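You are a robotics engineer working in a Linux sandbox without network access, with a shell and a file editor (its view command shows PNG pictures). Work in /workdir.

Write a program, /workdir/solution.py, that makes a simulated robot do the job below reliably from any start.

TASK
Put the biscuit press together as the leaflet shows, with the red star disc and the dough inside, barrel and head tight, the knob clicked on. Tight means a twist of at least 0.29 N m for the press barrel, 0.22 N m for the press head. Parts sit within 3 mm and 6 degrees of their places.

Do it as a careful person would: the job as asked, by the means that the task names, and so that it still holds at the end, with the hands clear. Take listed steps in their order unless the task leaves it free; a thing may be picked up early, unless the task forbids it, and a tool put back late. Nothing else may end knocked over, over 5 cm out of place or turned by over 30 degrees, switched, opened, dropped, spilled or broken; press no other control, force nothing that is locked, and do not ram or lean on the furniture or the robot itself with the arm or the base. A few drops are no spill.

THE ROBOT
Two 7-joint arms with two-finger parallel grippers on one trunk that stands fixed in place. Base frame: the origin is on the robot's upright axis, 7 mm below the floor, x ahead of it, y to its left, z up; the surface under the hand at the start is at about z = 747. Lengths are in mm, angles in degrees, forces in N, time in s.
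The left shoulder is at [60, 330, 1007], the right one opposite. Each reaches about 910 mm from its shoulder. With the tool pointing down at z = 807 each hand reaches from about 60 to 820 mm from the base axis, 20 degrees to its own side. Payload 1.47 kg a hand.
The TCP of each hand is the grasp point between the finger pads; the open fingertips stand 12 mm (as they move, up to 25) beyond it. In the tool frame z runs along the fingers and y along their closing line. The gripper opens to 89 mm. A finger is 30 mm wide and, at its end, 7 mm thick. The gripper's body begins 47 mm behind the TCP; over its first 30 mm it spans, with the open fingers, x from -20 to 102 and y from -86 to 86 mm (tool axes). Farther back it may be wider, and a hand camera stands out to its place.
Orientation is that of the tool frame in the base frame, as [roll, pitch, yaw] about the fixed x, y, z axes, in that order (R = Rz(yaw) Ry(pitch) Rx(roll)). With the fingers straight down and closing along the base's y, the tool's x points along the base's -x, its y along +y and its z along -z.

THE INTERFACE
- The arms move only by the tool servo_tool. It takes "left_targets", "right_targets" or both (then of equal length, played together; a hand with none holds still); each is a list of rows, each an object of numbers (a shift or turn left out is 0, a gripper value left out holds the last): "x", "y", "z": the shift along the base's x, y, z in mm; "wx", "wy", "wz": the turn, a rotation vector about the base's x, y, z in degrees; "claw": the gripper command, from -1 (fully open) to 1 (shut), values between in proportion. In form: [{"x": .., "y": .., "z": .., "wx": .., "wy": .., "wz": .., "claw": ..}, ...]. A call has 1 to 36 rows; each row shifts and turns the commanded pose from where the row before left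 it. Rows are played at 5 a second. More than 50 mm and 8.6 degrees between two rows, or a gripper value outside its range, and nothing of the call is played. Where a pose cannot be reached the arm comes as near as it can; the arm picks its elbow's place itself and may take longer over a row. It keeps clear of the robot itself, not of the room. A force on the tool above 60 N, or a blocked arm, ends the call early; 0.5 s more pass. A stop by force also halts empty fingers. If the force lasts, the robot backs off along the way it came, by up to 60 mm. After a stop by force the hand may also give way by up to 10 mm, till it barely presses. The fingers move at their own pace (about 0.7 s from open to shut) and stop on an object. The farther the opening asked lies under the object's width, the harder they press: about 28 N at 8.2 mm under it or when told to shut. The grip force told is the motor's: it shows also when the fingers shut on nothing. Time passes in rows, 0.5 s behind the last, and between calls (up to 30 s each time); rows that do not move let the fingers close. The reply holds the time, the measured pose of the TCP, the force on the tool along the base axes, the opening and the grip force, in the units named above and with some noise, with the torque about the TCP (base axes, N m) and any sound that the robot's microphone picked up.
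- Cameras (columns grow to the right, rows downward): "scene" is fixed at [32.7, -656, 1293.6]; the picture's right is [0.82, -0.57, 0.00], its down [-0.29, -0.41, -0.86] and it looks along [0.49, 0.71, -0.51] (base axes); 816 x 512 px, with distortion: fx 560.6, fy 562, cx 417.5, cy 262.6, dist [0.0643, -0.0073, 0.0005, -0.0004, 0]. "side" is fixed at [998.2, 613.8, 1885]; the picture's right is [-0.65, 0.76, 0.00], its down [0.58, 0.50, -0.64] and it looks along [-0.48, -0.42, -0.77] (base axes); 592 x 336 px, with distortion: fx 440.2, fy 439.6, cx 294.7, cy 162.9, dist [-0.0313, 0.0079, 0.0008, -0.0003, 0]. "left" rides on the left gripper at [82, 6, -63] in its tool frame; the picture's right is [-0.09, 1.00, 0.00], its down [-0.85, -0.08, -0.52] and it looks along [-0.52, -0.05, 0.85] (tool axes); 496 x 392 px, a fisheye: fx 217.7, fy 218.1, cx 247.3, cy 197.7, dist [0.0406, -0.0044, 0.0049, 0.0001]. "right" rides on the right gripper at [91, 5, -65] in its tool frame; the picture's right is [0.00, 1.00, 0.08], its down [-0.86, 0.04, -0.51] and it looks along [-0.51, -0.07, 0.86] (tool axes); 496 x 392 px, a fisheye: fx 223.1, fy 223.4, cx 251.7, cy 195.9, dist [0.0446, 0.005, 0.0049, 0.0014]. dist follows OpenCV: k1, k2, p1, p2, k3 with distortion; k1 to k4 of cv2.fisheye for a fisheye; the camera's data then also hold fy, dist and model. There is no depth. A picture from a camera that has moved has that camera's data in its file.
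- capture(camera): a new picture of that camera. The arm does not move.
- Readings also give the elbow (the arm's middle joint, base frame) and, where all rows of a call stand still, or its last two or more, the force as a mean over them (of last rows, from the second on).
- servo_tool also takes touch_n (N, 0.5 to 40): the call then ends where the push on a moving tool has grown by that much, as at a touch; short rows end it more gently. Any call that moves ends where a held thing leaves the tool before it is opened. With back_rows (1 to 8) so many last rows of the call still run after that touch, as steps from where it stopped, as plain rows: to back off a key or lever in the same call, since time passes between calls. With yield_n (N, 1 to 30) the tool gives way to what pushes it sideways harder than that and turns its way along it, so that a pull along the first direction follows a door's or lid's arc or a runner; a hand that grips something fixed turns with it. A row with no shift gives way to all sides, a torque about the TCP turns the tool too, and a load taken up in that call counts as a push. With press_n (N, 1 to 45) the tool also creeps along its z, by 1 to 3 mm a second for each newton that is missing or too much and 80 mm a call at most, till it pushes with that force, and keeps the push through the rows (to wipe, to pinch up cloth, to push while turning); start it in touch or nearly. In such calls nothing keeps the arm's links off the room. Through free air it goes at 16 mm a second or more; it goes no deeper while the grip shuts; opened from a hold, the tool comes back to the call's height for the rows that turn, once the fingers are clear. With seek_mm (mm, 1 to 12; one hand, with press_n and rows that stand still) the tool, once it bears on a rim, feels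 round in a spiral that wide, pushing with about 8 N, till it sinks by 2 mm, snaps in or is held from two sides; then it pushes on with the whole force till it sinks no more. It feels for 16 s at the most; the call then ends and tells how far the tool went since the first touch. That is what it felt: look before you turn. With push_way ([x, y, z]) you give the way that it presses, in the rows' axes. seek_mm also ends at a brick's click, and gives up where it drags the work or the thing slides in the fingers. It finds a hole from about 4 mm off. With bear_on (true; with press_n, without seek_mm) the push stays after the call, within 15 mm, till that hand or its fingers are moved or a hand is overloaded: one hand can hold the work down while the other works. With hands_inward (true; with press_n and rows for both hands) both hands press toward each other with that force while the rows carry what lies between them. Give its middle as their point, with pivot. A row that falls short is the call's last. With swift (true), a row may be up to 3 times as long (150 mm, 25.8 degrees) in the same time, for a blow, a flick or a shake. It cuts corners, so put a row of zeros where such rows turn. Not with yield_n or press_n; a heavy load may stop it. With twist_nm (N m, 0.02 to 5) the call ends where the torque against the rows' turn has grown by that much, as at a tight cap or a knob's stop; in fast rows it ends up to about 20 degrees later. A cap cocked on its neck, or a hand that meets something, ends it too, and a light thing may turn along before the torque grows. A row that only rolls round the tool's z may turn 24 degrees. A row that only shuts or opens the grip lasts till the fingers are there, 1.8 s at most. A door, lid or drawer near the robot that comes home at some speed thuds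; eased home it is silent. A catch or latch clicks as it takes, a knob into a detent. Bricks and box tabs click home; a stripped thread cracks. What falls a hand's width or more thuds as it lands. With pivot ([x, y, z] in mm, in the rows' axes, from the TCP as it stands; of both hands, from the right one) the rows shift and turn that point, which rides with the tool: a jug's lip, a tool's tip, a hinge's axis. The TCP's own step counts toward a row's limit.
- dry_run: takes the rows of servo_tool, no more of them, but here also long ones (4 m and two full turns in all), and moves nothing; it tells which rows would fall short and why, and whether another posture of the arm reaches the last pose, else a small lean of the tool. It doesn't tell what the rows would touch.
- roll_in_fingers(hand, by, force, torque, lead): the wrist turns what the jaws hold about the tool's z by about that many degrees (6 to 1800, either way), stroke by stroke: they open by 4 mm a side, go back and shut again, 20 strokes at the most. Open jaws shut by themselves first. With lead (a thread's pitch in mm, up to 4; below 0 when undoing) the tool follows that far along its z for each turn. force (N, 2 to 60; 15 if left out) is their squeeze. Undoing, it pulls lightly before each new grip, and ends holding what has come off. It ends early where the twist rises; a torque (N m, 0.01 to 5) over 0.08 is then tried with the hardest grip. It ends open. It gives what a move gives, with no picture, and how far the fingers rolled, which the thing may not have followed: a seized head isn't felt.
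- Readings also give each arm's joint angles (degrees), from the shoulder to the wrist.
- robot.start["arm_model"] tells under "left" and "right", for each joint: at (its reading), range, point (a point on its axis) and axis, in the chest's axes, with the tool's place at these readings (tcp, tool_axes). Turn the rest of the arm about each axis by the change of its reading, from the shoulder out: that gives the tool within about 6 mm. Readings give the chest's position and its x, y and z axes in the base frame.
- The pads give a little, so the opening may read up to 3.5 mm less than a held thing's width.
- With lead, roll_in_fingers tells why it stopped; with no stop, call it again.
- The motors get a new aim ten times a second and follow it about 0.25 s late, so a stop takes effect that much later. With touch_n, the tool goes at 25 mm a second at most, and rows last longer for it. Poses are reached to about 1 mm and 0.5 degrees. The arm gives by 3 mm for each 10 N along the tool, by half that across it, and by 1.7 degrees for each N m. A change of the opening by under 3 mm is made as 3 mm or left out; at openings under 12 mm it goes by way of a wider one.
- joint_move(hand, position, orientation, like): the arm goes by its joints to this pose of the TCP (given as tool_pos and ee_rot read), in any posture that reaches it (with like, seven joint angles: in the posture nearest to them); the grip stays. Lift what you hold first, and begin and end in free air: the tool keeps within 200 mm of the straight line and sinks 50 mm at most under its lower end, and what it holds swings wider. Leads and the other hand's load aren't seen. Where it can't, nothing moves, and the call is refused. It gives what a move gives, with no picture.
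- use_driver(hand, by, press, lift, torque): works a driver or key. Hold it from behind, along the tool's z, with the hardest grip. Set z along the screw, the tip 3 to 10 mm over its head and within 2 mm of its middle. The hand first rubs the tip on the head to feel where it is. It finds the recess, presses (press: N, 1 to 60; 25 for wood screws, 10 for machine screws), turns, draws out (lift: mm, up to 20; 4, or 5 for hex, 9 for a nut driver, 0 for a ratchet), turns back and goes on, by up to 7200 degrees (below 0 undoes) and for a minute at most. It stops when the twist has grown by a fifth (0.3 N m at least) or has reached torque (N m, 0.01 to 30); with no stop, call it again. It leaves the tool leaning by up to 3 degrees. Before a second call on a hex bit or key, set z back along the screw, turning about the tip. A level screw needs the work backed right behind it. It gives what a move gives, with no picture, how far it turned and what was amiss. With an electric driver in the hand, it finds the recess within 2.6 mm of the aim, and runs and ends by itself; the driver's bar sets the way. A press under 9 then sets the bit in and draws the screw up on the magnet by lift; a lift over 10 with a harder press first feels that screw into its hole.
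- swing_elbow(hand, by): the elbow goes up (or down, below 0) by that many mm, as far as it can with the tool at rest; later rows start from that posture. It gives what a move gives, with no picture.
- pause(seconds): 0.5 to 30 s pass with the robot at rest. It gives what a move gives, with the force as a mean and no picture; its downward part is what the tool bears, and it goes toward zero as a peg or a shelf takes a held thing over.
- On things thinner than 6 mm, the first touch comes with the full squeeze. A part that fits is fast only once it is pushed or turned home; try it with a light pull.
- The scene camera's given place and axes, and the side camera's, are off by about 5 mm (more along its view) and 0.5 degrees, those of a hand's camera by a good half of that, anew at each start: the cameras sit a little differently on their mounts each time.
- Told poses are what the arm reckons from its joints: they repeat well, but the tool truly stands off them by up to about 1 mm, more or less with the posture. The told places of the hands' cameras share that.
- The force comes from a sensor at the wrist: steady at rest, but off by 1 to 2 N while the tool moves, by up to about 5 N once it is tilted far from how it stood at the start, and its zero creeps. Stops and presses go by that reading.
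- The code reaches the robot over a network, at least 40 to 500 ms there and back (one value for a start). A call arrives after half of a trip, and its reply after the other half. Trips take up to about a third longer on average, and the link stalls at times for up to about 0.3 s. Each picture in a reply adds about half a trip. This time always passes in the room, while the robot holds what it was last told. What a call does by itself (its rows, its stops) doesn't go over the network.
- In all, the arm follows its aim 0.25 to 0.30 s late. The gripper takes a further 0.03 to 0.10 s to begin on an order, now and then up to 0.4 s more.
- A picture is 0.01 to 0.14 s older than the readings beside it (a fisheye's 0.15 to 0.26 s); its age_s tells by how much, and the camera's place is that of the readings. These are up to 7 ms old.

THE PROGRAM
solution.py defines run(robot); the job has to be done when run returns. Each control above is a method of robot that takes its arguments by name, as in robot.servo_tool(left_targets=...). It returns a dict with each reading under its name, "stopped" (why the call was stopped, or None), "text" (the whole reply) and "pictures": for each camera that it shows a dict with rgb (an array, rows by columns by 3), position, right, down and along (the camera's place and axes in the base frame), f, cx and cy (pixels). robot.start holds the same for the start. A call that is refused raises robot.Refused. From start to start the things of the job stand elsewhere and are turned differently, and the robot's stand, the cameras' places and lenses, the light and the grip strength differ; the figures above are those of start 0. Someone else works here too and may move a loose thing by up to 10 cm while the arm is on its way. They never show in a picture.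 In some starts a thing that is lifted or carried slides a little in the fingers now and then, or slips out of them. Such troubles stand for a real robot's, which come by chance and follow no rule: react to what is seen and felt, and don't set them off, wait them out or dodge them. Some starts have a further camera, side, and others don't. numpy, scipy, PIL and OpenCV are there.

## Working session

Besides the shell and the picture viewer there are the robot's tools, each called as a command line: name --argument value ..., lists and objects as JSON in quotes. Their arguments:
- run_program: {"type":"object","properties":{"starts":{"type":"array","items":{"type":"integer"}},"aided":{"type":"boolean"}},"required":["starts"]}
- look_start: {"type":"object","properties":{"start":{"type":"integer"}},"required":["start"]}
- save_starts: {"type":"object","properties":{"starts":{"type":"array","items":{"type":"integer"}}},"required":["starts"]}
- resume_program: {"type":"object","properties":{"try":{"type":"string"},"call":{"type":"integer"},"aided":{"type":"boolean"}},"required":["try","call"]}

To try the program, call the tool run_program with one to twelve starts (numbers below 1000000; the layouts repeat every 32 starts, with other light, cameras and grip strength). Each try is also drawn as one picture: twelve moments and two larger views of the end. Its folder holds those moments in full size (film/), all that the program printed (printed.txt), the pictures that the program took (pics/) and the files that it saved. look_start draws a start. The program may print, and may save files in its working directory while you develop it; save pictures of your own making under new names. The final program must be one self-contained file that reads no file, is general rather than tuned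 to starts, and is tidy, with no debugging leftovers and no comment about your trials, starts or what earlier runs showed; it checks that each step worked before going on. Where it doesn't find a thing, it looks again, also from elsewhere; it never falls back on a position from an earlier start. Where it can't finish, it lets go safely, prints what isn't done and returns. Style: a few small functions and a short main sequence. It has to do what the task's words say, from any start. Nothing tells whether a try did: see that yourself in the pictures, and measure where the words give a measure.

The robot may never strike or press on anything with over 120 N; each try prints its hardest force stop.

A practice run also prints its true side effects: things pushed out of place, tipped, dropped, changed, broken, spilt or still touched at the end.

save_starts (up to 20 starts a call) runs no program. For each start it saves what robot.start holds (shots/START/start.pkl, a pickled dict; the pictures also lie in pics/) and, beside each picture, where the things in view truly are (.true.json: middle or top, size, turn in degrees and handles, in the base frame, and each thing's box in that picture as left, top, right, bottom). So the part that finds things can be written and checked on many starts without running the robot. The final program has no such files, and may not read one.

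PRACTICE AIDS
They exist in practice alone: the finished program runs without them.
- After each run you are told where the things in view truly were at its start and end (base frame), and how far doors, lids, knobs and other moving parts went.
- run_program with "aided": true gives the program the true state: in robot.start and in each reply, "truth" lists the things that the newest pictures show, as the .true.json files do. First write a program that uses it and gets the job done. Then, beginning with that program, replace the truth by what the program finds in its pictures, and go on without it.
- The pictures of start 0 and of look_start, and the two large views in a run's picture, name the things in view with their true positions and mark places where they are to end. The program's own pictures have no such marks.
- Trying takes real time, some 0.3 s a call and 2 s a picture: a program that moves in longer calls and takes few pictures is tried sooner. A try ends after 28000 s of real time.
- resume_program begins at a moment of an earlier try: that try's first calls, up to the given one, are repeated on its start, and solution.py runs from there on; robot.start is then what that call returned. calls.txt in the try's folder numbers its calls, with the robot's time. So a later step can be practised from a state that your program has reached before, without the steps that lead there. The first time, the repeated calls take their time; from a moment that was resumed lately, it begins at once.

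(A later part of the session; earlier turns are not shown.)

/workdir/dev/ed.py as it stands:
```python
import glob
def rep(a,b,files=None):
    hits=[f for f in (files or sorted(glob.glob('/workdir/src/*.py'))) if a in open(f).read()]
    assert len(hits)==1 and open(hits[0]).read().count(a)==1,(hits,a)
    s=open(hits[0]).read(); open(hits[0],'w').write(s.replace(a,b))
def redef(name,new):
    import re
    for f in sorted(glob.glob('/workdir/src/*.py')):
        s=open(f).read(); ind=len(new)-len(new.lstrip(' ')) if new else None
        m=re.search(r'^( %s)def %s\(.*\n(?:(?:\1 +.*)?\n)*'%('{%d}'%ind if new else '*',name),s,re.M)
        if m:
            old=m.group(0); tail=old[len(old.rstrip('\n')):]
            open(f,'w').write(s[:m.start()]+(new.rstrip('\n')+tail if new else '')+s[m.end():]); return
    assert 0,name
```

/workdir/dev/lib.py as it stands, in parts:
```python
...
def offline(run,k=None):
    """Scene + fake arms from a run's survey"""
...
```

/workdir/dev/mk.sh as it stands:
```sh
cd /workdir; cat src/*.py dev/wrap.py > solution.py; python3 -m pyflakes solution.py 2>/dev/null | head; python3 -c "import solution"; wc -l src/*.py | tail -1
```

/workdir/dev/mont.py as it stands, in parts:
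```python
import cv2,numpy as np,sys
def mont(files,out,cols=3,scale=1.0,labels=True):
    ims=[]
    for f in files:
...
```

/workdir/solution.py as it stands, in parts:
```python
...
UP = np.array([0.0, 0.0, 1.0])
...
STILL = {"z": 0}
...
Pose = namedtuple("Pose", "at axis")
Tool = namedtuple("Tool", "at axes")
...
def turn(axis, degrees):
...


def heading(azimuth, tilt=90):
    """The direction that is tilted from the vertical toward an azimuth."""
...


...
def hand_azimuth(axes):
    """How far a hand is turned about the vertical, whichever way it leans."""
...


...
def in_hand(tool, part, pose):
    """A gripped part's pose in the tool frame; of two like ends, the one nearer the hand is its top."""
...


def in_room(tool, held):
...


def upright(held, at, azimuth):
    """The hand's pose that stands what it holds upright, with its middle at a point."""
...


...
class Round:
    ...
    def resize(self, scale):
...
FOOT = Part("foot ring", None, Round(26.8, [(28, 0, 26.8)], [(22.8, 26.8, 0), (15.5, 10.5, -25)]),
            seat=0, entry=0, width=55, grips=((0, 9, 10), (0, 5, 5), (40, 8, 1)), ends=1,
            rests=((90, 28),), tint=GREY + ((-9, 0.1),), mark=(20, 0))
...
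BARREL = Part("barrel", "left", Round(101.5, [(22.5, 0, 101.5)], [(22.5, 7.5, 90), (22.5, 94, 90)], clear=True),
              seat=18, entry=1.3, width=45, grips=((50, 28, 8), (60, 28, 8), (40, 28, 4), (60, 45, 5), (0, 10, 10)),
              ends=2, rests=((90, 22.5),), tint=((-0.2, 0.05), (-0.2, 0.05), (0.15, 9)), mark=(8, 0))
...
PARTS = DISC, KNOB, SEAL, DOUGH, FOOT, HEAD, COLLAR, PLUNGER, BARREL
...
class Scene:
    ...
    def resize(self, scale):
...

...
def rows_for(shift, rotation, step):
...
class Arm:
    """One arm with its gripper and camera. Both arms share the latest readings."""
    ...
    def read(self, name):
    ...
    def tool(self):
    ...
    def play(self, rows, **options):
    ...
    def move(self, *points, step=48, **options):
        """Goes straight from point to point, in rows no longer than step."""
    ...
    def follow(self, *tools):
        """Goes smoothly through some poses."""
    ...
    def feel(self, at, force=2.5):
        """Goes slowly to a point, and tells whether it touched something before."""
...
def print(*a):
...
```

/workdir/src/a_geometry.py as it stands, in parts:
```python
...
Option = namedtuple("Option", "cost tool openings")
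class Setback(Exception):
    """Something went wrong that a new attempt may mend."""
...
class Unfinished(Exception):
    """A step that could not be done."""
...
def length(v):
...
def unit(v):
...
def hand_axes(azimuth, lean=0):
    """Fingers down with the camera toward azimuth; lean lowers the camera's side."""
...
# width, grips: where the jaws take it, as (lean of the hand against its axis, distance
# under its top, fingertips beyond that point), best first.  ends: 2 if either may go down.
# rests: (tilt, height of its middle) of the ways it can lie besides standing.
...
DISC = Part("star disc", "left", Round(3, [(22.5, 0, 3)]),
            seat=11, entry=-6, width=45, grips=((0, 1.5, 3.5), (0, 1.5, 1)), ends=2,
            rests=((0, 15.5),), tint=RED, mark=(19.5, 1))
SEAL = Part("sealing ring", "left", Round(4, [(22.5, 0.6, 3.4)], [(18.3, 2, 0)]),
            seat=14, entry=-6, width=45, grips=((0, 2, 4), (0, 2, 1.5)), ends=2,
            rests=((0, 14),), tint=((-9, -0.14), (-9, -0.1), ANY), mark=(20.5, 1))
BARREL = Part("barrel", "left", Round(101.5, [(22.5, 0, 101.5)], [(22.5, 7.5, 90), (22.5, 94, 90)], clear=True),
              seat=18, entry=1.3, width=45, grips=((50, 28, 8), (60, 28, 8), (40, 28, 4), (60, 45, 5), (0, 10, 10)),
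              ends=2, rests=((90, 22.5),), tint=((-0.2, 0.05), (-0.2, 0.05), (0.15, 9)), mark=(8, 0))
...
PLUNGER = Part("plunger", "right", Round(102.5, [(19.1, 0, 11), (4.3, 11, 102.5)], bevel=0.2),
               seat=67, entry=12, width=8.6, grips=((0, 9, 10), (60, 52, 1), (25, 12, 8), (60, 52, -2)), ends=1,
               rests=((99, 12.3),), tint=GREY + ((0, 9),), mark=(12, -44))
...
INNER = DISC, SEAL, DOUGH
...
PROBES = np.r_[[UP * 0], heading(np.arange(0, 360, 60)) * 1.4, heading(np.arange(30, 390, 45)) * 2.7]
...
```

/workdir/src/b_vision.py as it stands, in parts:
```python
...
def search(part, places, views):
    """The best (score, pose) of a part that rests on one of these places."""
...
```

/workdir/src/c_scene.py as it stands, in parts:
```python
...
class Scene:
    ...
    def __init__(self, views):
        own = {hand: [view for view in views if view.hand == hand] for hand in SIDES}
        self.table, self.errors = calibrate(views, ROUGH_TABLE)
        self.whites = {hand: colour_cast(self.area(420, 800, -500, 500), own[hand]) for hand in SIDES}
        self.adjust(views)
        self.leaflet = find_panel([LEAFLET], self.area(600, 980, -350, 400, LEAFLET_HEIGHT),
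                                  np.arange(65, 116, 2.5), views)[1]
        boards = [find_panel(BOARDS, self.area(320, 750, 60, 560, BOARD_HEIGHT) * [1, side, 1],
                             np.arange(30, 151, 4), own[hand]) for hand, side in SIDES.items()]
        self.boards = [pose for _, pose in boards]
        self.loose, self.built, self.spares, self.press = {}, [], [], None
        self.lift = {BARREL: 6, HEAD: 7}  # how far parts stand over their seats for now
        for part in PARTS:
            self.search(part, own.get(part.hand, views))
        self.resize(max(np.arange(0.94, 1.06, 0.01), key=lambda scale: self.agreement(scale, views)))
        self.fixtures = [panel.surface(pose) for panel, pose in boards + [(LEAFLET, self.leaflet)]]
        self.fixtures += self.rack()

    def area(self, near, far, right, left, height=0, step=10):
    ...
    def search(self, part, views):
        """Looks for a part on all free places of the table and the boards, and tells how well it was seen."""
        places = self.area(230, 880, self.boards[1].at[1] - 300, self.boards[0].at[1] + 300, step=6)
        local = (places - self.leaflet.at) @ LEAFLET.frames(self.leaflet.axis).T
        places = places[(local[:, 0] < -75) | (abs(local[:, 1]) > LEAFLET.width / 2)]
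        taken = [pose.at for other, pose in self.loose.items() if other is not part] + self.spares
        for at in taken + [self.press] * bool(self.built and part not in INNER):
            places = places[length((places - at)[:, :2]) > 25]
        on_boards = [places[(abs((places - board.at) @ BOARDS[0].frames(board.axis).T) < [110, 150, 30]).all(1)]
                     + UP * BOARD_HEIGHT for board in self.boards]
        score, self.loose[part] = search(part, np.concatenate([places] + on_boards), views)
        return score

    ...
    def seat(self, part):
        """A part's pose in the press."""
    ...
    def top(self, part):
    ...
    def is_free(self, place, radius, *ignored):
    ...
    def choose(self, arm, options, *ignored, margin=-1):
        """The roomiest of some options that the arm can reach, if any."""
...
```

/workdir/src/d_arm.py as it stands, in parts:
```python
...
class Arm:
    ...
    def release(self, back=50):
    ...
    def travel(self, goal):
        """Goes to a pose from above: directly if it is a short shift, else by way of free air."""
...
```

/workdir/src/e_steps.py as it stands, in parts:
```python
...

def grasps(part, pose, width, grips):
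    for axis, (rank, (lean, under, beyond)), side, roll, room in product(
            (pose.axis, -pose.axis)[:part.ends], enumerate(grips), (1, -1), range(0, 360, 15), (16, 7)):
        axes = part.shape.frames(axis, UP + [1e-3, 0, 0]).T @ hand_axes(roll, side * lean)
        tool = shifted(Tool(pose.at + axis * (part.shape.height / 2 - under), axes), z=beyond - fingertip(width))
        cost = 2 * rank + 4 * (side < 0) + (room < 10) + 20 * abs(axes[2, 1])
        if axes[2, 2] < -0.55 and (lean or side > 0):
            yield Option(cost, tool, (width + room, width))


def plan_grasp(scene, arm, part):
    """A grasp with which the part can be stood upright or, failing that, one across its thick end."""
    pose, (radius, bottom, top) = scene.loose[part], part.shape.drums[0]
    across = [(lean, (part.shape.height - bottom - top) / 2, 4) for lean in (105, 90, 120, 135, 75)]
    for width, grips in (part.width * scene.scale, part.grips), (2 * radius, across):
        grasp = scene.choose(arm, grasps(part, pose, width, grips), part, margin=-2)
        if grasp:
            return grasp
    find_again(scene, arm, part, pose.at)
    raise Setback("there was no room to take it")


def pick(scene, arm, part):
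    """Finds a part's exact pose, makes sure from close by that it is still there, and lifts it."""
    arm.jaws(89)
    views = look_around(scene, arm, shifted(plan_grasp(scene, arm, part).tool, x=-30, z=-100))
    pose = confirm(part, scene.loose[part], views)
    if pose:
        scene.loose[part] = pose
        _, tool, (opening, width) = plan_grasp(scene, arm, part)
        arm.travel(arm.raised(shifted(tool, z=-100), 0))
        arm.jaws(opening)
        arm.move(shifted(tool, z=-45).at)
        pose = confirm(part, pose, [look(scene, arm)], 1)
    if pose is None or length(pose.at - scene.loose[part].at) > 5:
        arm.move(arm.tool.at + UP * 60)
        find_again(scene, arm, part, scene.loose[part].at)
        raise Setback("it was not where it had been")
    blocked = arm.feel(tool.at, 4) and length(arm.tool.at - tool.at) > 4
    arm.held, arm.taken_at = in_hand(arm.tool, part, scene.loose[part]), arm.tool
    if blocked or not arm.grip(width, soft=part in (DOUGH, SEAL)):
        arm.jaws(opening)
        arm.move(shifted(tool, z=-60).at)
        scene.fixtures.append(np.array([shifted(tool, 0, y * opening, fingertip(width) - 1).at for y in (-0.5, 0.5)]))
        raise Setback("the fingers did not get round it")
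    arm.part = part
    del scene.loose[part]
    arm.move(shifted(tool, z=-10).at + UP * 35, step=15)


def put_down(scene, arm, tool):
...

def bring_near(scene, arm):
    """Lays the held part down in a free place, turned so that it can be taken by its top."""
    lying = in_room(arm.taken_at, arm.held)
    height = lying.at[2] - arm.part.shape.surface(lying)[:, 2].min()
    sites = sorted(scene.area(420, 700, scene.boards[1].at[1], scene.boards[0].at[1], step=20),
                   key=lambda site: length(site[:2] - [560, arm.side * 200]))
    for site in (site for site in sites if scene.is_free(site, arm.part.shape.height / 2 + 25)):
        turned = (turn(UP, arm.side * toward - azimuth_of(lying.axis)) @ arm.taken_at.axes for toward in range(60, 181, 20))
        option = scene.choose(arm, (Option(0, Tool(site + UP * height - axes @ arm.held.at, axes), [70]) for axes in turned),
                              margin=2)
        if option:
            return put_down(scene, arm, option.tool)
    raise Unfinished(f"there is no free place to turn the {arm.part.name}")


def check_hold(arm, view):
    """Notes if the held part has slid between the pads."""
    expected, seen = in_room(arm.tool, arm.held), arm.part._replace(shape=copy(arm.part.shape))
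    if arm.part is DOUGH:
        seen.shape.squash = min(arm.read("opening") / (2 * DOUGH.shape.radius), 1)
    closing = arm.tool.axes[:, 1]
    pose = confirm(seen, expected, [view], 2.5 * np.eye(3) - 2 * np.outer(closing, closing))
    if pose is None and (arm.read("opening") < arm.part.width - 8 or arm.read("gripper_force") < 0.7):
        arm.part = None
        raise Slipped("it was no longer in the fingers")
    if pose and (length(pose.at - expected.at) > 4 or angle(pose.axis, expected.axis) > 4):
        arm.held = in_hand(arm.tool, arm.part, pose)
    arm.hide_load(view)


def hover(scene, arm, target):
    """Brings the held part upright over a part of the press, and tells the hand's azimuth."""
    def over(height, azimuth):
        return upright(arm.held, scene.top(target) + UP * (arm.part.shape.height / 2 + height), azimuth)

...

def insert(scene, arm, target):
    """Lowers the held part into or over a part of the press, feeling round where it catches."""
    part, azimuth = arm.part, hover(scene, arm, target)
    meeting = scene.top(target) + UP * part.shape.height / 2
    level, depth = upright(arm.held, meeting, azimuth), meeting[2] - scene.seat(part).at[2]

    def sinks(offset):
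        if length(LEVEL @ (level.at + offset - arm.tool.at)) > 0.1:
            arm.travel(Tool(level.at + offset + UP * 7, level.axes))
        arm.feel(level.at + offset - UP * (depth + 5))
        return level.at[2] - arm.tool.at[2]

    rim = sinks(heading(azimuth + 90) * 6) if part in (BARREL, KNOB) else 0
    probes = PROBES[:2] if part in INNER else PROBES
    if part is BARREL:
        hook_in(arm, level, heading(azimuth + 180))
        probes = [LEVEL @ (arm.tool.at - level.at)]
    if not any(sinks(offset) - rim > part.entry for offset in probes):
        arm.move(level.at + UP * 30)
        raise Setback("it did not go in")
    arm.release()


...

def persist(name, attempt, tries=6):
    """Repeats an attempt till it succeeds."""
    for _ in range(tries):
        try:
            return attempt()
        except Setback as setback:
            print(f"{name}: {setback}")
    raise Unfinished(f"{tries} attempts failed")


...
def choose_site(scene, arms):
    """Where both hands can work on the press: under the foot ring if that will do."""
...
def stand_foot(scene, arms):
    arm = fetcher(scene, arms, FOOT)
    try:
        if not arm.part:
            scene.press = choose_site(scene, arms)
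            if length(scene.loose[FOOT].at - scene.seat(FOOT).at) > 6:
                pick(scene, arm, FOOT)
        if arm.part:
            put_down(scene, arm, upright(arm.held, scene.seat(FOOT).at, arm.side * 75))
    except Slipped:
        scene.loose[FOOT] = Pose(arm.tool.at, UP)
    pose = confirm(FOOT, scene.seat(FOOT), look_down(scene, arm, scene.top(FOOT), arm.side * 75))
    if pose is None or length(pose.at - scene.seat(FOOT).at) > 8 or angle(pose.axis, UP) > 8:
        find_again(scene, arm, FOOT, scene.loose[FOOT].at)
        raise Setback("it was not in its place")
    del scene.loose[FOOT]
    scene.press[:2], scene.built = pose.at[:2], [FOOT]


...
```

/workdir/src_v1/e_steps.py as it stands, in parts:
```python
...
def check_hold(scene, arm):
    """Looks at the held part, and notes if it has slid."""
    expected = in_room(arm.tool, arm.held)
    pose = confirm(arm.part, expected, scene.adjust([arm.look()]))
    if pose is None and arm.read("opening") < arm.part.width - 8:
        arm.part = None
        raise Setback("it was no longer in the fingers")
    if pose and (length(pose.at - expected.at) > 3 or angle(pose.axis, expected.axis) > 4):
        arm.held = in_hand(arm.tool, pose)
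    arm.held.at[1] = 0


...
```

View /workdir/v/s.png

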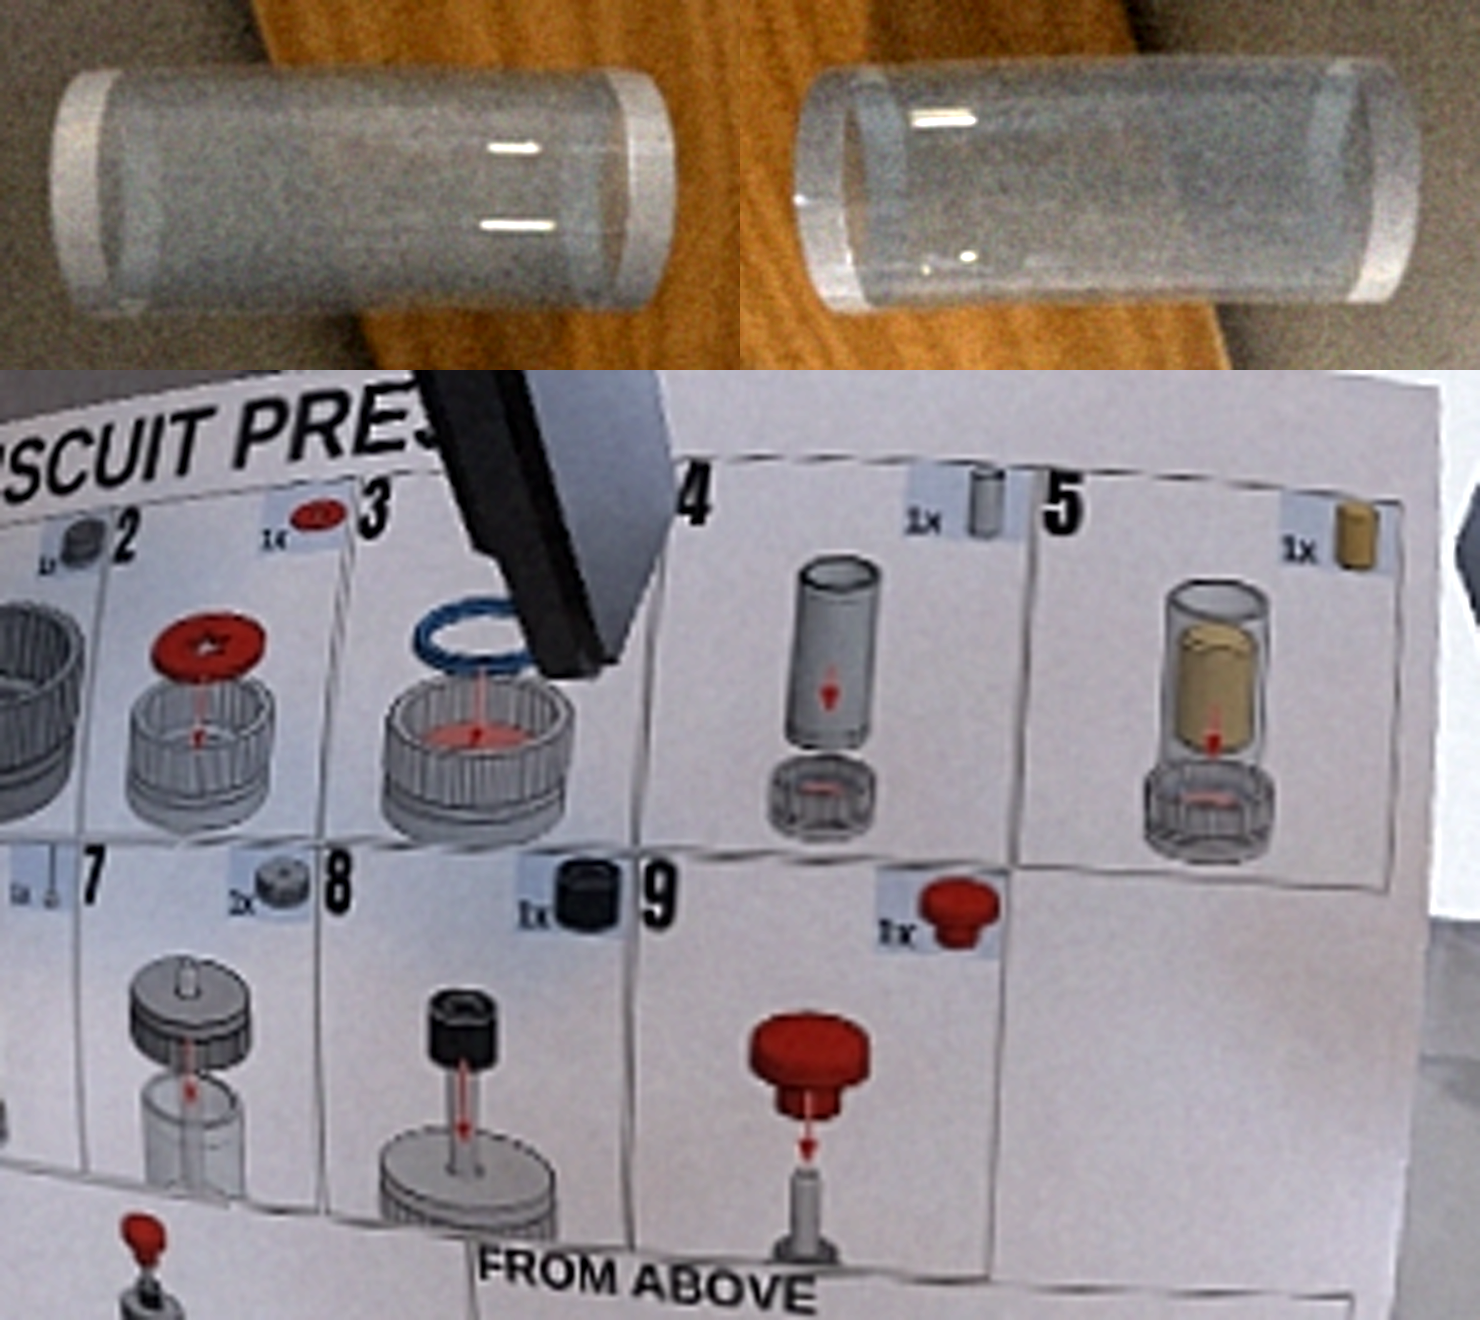

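```bash
cd /workdir; grep -n "check_hold barrel" runs/034_start32/log.txt | cut -c1-150; awk '/see check_hold barrel/{f=1} f' runs/034_start32/log.txt | head -8 | cut -c1-150; cat > dev/b1.py <<'E'

np.set_printoptions(precision=1,suppress=True,linewidth=250)
def log(*a):
    with open('log.txt','a') as f: print(*a,file=f)
def hook(arm, level, out, T, dip, d, drag, end, wig):
    edge = in_room(level, arm.held).at + out * BARREL.shape.radius - UP * (BARREL.shape.height / 2 - dip)
    hinge = np.cross(UP, out)
    tilted = Tool(edge + turn(hinge, T) @ (level.at - edge) - out * d - UP*dip, turn(hinge, T) @ level.axes)
    arm.move(arm.tool.at + UP * 12)
    arm.follow(Tool(tilted.at + UP * (dip+5), tilted.axes))
    t=arm.feel(tilted.at)
    rows = rows_for(out * (d+drag), 0 * hinge, 1.5)
    if wig: rows += rows_for(out+hinge*wig,0*hinge,1.1)+rows_for(out-2*hinge*wig,0*hinge,1.1)+rows_for(out+hinge*wig,0*hinge,1.1)
    rows += rows_for(out * 1.5 + UP*(dip-end), -T * hinge, 0.3)
    arm.play(rows + [STILL], pivot=(edge - out * d -UP*dip - tilted.at).tolist())
    return t
def run(robot):
    rd=dict(robot.start); arm=Arm.__new__(Arm); arm.robot=robot; arm.hand='left'; arm.readings=rd; arm.part=None
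    arm.play([STILL])
    tr=lambda n:next(t for t in rd['truth'] if t['name']==n)
    C=lambda n:np.array(tr(n)['centre'])
    sc=tr('press barrel')['size'][2]/101.5
    for p in PARTS: p.shape.resize(sc)
    arm.held=in_hand(arm.tool,BARREL,Pose(C('press barrel'),UP)); az=hand_azimuth(arm.tool.axes); out=heading(az+180); side=heading(az+90)
    for var in ((20,5,6,3,2,0),(20,5,6,1,2,1.5)):
        for e in (0,1.2,-1.2,2,-2):
            f0=C('press foot ring')
            level=upright(arm.held,f0+UP*(FOOT.shape.height+BARREL.shape.height)/2+side*e,az)
            arm.follow(Tool(level.at+UP*10+side*6,level.axes)); arm.feel(level.at+side*6-UP*8); rim=arm.tool.at[2]
            level=Tool(level.at+UP*(rim-level.at[2]),level.axes); f1=C('press foot ring')
            t=hook(arm,level,out,*var); F=arm.read('ft_force'); z=rim-arm.tool.at[2]
            arm.feel(arm.tool.at-UP*7)
            log(var,e,'touch',t,'F',F,'z %.1f depth %.1f'%(z,rim-arm.tool.at[2]),'foot',(f1-f0)[:2],(C('press foot ring')-f1)[:2],'b-f',C('press barrel')-C('press foot ring'),tr('press barrel')['tilt'])
            arm.move(arm.tool.at+UP*15,step=5)
E
cat src/*.py dev/b1.py > solution.py
```

```text
56: 194 305   see check_hold barrel s 0.93 oc 0.00 d [ 0.7 -0.8  0.3] err [1.6 0.2 0.5] tilt 0/0
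 194 305   see check_hold barrel s 0.93 oc 0.00 d [ 0.7 -0.8  0.3] err [1.6 0.2 0.5] tilt 0/0
 194 305   press hover 1 0.47 d [ 0.1 -0.2] err [1.6 0.9]
 197 310   feel True  short [0.6 0.1 7.5] held err [0.3 0.6 0.5] 0
 200 314   feel True  short [0. 0. 5.] held err [0.3 0.3 0.7] 10
 202 318   feel True  short [0.2 0.  5.3] held err [0.1 0.4 0.2] 0
 213 331   press is_seated 2 0.56 d [-0.9 -5.1] err [ 0.6 -1. ]
 213 331   see is_seated barrel s 0.96 oc 0.00 d [-0.   0.2  0.8] err [ 0.6 -0.8  0.7] tilt 0/0
 213 331   choose steady cost -0.7 [420.7  10.6 783.4] x [-0.2  0.7 -0.7] z [ 0.2 -0.7 -0.7] [72] gaps [ 8.6 30.  30. ]
```

resume_program --try "034_start12" --call 176 --aided true

```text
start 12: the program ran to its end; ended at 480 s after 81 calls; force stops 0; side effects: press barrel is still touched; picture: runs/035_start12/film.png
truly, at the start (base frame, mm): press foot ring middle [507.0, -23.0, 750.0], turned 30.0 degrees; star disc middle [381.0, 294.0, 767.0], turned -107.0 degrees; sealing ring middle [472.0, 253.0, 765.0], turned 129.0 degrees; dough log middle [584.0, 435.0, 763.0], turned 63.0 degrees; plunger middle [395.0, -222.0, 802.0], turned 28.0 degrees; stop collar middle [334.0, -210.0, 759.0], turned 89.0 degrees; press barrel middle [592.0, 322.0, 774.0], turned -97.0 degrees; press head middle [468.0, -416.0, 745.0], turned 63.0 degrees; plunger knob middle [345.0, -410.0, 750.0], turned -37.0 degrees; diamond disc middle [390.0, 237.0, 767.0], turned -83.0 degrees; disc stand middle [471.0, 307.0, 751.0], turned -83.0 degrees; flower disc middle [375.0, 355.0, 767.0], turned -83.0 degrees; plunger stand middle [432.0, -288.0, 749.0], turned -91.0 degrees; biscuit press leaflet middle [765.0, -132.0, 869.0], turned -82.0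 degrees
truly, at the end (base frame, mm): press foot ring middle [499.0, -62.0, 765.0], turned 30.0 degrees; star disc middle [499.0, -63.0, 765.0], turned -122.0 degrees; sealing ring middle [499.0, -63.0, 768.0], turned 114.0 degrees; dough log middle [584.0, 435.0, 763.0], turned 63.0 degrees; plunger middle [395.0, -222.0, 802.0], turned 28.0 degrees; stop collar middle [334.0, -210.0, 759.0], turned 89.0 degrees; press barrel middle [498.0, -63.0, 827.0], turned 64.0 degrees; press head middle [468.0, -416.0, 745.0], turned 63.0 degrees; plunger knob middle [345.0, -410.0, 750.0], turned -37.0 degrees; biscuit press leaflet middle [765.0, -132.0, 869.0], turned -82.0 degrees; plunger stand middle [432.0, -288.0, 749.0], turned -91.0 degrees; diamond disc middle [390.0, 237.0, 767.0], turned -83.0 degrees; disc stand middle [471.0, 307.0, 751.0], turned -83.0 degrees; flower disc middle [375.0, 355.0, 767.0], turned -83.0 degrees
```

```bash
cd /workdir && cat runs/035*/log.txt
```

```text
(20, 5, 6, 3, 2, 0) 0 touch False F [-0.3 -1.2  0.4] z 2.1 depth 2.0 foot [ 0. -1.] [ 0. -2.] b-f [ 0. -1. 61.] 0
(20, 5, 6, 3, 2, 0) 1.2 touch False F [-0.6 -1.  -1.7] z 2.7 depth 8.7 foot [-7.  3.] [ 5. -6.] b-f [ 0.  0. 62.] 1
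(20, 5, 6, 3, 2, 0) -1.2 touch False F [-0.7 -1.2 -1.6] z 2.5 depth 8.6 foot [-4.  2.] [ 4. -5.] b-f [ 0. -1. 61.] 0
(20, 5, 6, 3, 2, 0) 2 touch False F [-0.7 -1.  -1.8] z 3.2 depth 8.3 foot [-7.  3.] [ 5. -6.] b-f [ 0. -1. 61.] 0
(20, 5, 6, 3, 2, 0) -2 touch False F [-0.5 -0.9 -1.9] z 2.7 depth 8.0 foot [-4.  1.] [ 6. -5.] b-f [ 0.  0. 62.] 1
(20, 5, 6, 1, 2, 1.5) 0 touch False F [-0.6 -1.  -1.7] z 2.8 depth 8.7 foot [-6.  1.] [ 4. -6.] b-f [ 0.  0. 61.] 0
(20, 5, 6, 1, 2, 1.5) 1.2 touch False F [-0.4 -0.7 -1.7] z 2.4 depth 8.7 foot [-7.  3.] [ 5. -8.] b-f [ 0.  0. 61.] 0
(20, 5, 6, 1, 2, 1.5) -1.2 touch False F [-0.5 -0.9 -1.9] z 2.2 depth 9.0 foot [-5.  1.] [ 5. -6.] b-f [ 0. -1. 61.] 1
(20, 5, 6, 1, 2, 1.5) 2 touch False F [-0.6 -0.9 -2. ] z 2.2 depth 9.3 foot [-8.  3.] [ 4. -7.] b-f [ 0.  0. 61.] 0
(20, 5, 6, 1, 2, 1.5) -2 touch False F [-0.6 -0.9 -1.8] z 2.8 depth 9.9 foot [-4.  2.] [ 5. -7.] b-f [-1. -1. 62.] 1
```

```bash
cd /workdir; sed -i 's/for var in ((20,5,6,3,2,0),(20,5,6,1,2,1.5)):/for var in ((10,3,4,1.5,3,0),(20,5,6,3,2,0),(20,5,6,1,2,1.5)):/; s/for e in (0,1.2,-1.2,2,-2):/for e in (0,1.2,-1.2,2.4,-2.4):/' dev/b1.py; cat src/*.py dev/b1.py > solution.py
```

```text
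(no output)
```

resume_program --try "034_start36" --call 195 --aided true

```text
start 36: the program ran to its end; ended at 519 s after 121 calls; force stops 0; side effects: press barrel is still touched; picture: runs/036_start36/film.png
truly, at the start (base frame, mm): press foot ring middle [463.0, 168.0, 759.0], turned -94.0 degrees; star disc middle [318.0, 374.0, 776.0], turned 64.0 degrees; sealing ring middle [406.0, 326.0, 774.0], turned -100.0 degrees; dough log middle [572.0, 278.0, 773.0], turned -72.0 degrees; plunger middle [545.0, -179.0, 813.0], turned -115.0 degrees; stop collar middle [547.0, -67.0, 754.0], turned 37.0 degrees; press barrel middle [361.0, 510.0, 776.0], turned 145.0 degrees; press head middle [322.0, -276.0, 764.0], turned 24.0 degrees; plunger knob middle [482.0, -161.0, 776.0], turned -92.0 degrees; diamond disc middle [323.0, 316.0, 776.0], turned -88.0 degrees; biscuit press leaflet middle [747.0, 47.0, 879.0], turned -92.0 degrees; disc stand middle [405.0, 377.0, 760.0], turned -88.0 degrees; flower disc middle [318.0, 430.0, 776.0], turned -88.0 degrees; plunger stand middle [469.0, -217.0, 759.0], turned -89.0 degrees
truly, at the end (base frame, mm): press foot ring middle [427.0, -47.0, 759.0], turned -94.0 degrees; star disc middle [428.0, -46.0, 759.0], turned 49.0 degrees; sealing ring middle [428.0, -46.0, 762.0], turned -116.0 degrees; dough log middle [572.0, 278.0, 773.0], turned -72.0 degrees; plunger middle [545.0, -179.0, 813.0], turned -115.0 degrees; stop collar middle [547.0, -67.0, 754.0], turned 37.0 degrees; press barrel middle [428.0, -48.0, 831.0], turned 86.0 degrees; press head middle [322.0, -276.0, 764.0], turned 24.0 degrees; plunger knob middle [482.0, -161.0, 776.0], turned -92.0 degrees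; plunger stand middle [469.0, -217.0, 759.0], turned -89.0 degrees; biscuit press leaflet middle [747.0, 47.0, 879.0], turned -92.0 degrees; diamond disc middle [323.0, 316.0, 776.0], turned -88.0 degrees; disc stand middle [405.0, 377.0, 760.0], turned -88.0 degrees
```

```bash
cd /workdir && cat runs/036*/log.txt
```

```text
(10, 3, 4, 1.5, 3, 0) 0 touch False F [ 0.3  0.6 -0.5] z 2.6 depth 9.0 foot [0. 0.] [ 0. -2.] b-f [-1. -1. 56.] 180
(10, 3, 4, 1.5, 3, 0) 1.2 touch False F [ 0.2  0.6 -0.6] z 2.5 depth 8.8 foot [0. 0.] [-2. -2.] b-f [-1. -1. 56.] 180
(10, 3, 4, 1.5, 3, 0) -1.2 touch False F [ 0.2  0.5 -0.5] z 3.1 depth 8.6 foot [0. 0.] [-1. -2.] b-f [ 1. -2. 56.] 180
(10, 3, 4, 1.5, 3, 0) 2.4 touch False F [ 0.4  0.6 -0.3] z 3.4 depth 8.8 foot [0. 0.] [-3. -1.] b-f [ 0. -1. 56.] 180
(10, 3, 4, 1.5, 3, 0) -2.4 touch True F [ 0.3  0.5 -0.6] z 2.5 depth 9.0 foot [0. 0.] [ 2. -2.] b-f [ 0. -1. 56.] 180
(20, 5, 6, 3, 2, 0) 0 touch False F [ 0.3  0.4 -0.4] z 2.8 depth 8.9 foot [0. 0.] [-1. -2.] b-f [ 1. -1. 56.] 180
(20, 5, 6, 3, 2, 0) 1.2 touch False F [ 0.4  0.6 -0.5] z 2.4 depth 8.7 foot [0. 0.] [-2. -3.] b-f [ 0. -1. 56.] 180
(20, 5, 6, 3, 2, 0) -1.2 touch False F [ 0.3  0.7 -0.6] z 2.4 depth 8.6 foot [0. 0.] [ 1. -3.] b-f [ 0. -1. 56.] 180
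(20, 5, 6, 3, 2, 0) 2.4 touch False F [ 0.1  0.7 -0.6] z 3.2 depth 9.1 foot [0. 0.] [-3. -3.] b-f [ 0.  0. 56.] 180
(20, 5, 6, 3, 2, 0) -2.4 touch False F [ 0.1  0.4 -0.4] z 2.3 depth 8.7 foot [0. 0.] [ 2. -3.] b-f [ 0. -1. 56.] 180
(20, 5, 6, 1, 2, 1.5) 0 touch False F [ 0.3  0.4 -0.5] z 2.5 depth 9.0 foot [0. 0.] [-1. -5.] b-f [ 0. -1. 56.] 180
(20, 5, 6, 1, 2, 1.5) 1.2 touch False F [ 0.2  0.8 -0.4] z 2.6 depth 8.8 foot [0. 0.] [-2. -4.] b-f [ 0. -2. 56.] 180
(20, 5, 6, 1, 2, 1.5) -1.2 touch False F [ 0.   0.3 -0.3] z 2.4 depth 8.8 foot [ 0. -1.] [ 1. -3.] b-f [-1. -1. 56.] 180
(20, 5, 6, 1, 2, 1.5) 2.4 touch False F [ 0.3  0.3 -0.5] z 1.9 depth 8.5 foot [0. 0.] [-3. -3.] b-f [ 0. -1. 56.] 180
(20, 5, 6, 1, 2, 1.5) -2.4 touch True F [ 0.2  0.4 -0.4] z 2.9 depth 8.8 foot [0. 0.] [ 1. -5.] b-f [ 1. -1. 56.] 180
```

```bash
cd /workdir/dev && cat > p4.py <<'E'
from ed import *
redef('in_hand','''def in_hand(tool, pose, ends=1):
    """A gripped part's pose in the tool frame; of two like ends, the one nearer the hand is its top."""
    at, axis = np.array([pose.at - tool.at, pose.axis]) @ tool.axes * [1, 0, 1]
    return Pose(at, unit(-axis if ends == 2 and axis[2] > 0 else axis))
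''')
redef('upright','''def holding(held, at, azimuth, tilt=0):
    """The hand's pose in which its load is upright, or tilted that far, with its middle at a point."""
    lean = np.degrees(np.arctan2(-held.axis[0], -held.axis[2]))
    axes = hand_axes(azimuth, lean - np.copysign(tilt, lean))
    return Tool(at - axes @ held.at, axes)
''')
rep('''        self.lift = {BARREL: 6''','''        self.ends = {part: part.ends for part in PARTS}  # 1 once it is known which end goes down
        self.lift = {BARREL: 6''')
rep('''        score, self.loose[part] = search(part, np.concatenate([places] + on_boards), views)
''','''        score, (at, axis) = search(part, np.concatenate([places] + on_boards), views)
        reverse = part is BARREL and part in self.loose and axis @ self.loose[part].axis < 0
        self.loose[part] = Pose(at, -axis if reverse else axis)
''')
rep('def grasps(part, pose, width, grips):','def grasps(part, pose, ends, width, grips):')
rep('(pose.axis, -pose.axis)[:part.ends]','(pose.axis, -pose.axis)[:ends]')
rep('grasps(part, pose, width, grips), part, margin=-2)','grasps(part, pose, scene.ends[part], width, grips), part, margin=-2)')
rep('in_hand(arm.tool, part, scene.loose[part])','in_hand(arm.tool, scene.loose[part], scene.ends[part])')
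rep('in_hand(arm.tool, arm.part, pose)','in_hand(arm.tool, pose)')
redef('bring_near','''def lay_down(scene, arm):
    """Lays the held part down in a free place, turned so that it can be taken by its top."""
    part, (tilt, middle) = arm.part, arm.part.rests[-1]

    def options(site):
        for tool in (holding(arm.held, site, azimuth, tilt) for azimuth in range(0, 360, 30)):
            again = scene.choose(arm, grasps(part, in_room(tool, arm.held), 1, part.width, part.grips))
            if again:
                yield Option(again.cost, tool, [arm.read("opening") + 13])

    sites = scene.area(300, 720, scene.boards[1].at[1] - 200, scene.boards[0].at[1] + 100, middle, 20)
    for site in sorted(sites, key=lambda site: length(site[:2] - [540, arm.side * 240])):
        option = scene.is_free(site, part.shape.height / 2 + 25) and scene.choose(arm, options(site))
        if option:
            return put_down(scene, arm, option.tool)
    raise Unfinished(f"there is no free place to turn the {part.name}")
''')
rep('return upright(arm.held, scene.top(target)','return holding(arm.held, scene.top(target)')
rep('upright(arm.held, scene.seat(FOOT).at','holding(arm.held, scene.seat(FOOT).at')
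redef('hook_in','''def sink(arm, level, offset, depth):
    """Lowers the hand at an offset from a pose till its load bears, and tells how far under the pose it is."""
    arm.travel(Tool(level.at + offset + UP * 7, level.axes))
    arm.feel(level.at + offset - UP * depth)
    return level.at[2] - arm.tool.at[2]


def hook_in(arm, level, out):
    """Dips the tilted barrel's edge into the foot ring, centres the ring by drawing it along,
    rights the barrel, and tells how deep it then sinks."""
    hinge = np.cross(UP, out)
    rim = level.at - UP * sink(arm, level, hinge * 6, 8)
    edge = level.axes @ arm.held.at + out * BARREL.shape.radius - UP * (BARREL.shape.height / 2 - 5)
    pivot = turn(hinge, 20) @ edge
    dipped = rim + edge - pivot - out * 6 - UP * 5
    arm.move(arm.tool.at + UP * 12)
    arm.follow(Tool(dipped + UP * 10, turn(hinge, 20) @ level.axes))
    if arm.feel(dipped):
        return 0
    arm.play(rows_for(out * 10, 0 * hinge, 1.5) + rows_for(out * 1.5 + UP * 3, -20 * hinge, 0.3), pivot=pivot.tolist())
    arm.feel(arm.tool.at - UP * 7)
    return rim[2] - arm.tool.at[2]
''')
redef('insert','''def insert(scene, arm, target):
    """Lowers the held part into or over a part of the press, feeling round where it catches."""
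    part, azimuth = arm.part, hover(scene, arm, target)
    meeting = scene.top(target) + UP * part.shape.height / 2
    level, depth = holding(arm.held, meeting, azimuth), meeting[2] - scene.seat(part).at[2] + 5
    for offset in PROBES[:2] if part in INNER + (BARREL,) else PROBES:
        sunk = hook_in(arm, level, -heading(azimuth)) if part is BARREL else sink(arm, level, offset, depth)
        if sunk > part.entry:
            break
    # The barrel's ends look alike, but only one of them meets the foot ring's thread.
    upside_down = part is BARREL and sunk > 5.5
    if upside_down:
        arm.held, scene.ends[part] = Pose(arm.held.at, -arm.held.axis), 1
    if upside_down or sunk <= part.entry:
        arm.move(arm.tool.at + UP * (sunk + 30), step=8)
        raise Setback("its other end has to go down" if upside_down else "it did not go in")
    arm.release()
''')
rep('''            bring_near(scene, arm)
            raise Setback("it had to be turned first")
''','''            lay_down(scene, arm)
            raise Setback("it was laid down to be taken by its top")
''')
rep('tries=6):','tries=8):')
rep('seat=18, entry=1.3','seat=18, entry=1.1')
rep('ends: 2 if either may go down','ends: 2 if they look alike')
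E
python3 p4.py && grep -n "upright(" ../src/*.py; sh mk.sh; cat > q2.py <<'E'
from lib import *
import lib
for run,k in (('034_start35',35),('034_start36',36),('034_start32',32),('034_start12',12)):
    S,A,tr,V=offline(run,k); globals().update(vars(lib))
    A['left'].other=A['right']
    S.press=choose_site(S,A); S.built=[FOOT]
    for p in (FOOT,DISC,SEAL): del S.loose[p]
    for part,arm in ((BARREL,A['left']),(PLUNGER,A['right']))[:1+(k==35)]:
        g=plan_grasp(S,arm,part); arm.part=part; h=in_hand(g.tool,S.loose.pop(part),part.ends); arm.held=Pose(h.at,-h.axis) if part is BARREL else h
        arm.readings[arm.hand+'_opening']=g.openings[1]
        lib.put_down=lambda s,a,t:print(run,part.name,'press',S.press,'put',t.at,t.axes[:,2],in_room(t,a.held))
        t=time.time(); lib.lay_down(S,arm); print(time.time()-t)
E
python3 q2.py
```

```text
 1353 total
<function run at 0x7f4d1bff3ce0> barrel press [526.2   2.3 734.9] put [513.5 152.4 773.6] [ 0.3  0.4 -0.9] Pose(at=array([520. , 163.8, 757.4]), axis=array([0.5, 0.9, 0. ]))
1.566094160079956
<function run at 0x7f4d1bff3ce0> plunger press [526.2   2.3 734.9] put [ 562.8 -375.6  774.3] [-0.1  0.1 -1. ] Pose(at=array([ 540. , -336.2,  747.2]), axis=array([-0.5,  0.9, -0.2]))
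0.7768445014953613
<function run at 0x7f4d1bf49300> barrel press [437.   -0.4 745.5] put [516.6 174.5 779.8] [-0.3  0.6 -0.8] Pose(at=array([500. , 203.3, 768. ]), axis=array([-0.5,  0.9, -0. ]))
1.804182529449463
<function run at 0x7f4d1bf4b740> barrel press [424.3   0.6 747.9] put [567.9 250.1 782.3] [-0.6 -0.3 -0.8] Pose(at=array([540. , 234. , 770.4]), axis=array([-0.9, -0.5, -0. ]))
1.633718729019165
<function run at 0x7f4d1bfa59e0> barrel press [507.4 -23.2 736.9] put [627.5 167.2 771.4] [-0.6 -0.3 -0.8] Pose(at=array([600. , 151.3, 759.4]), axis=array([-0.9, -0.5, -0. ]))
2.060716152191162
```

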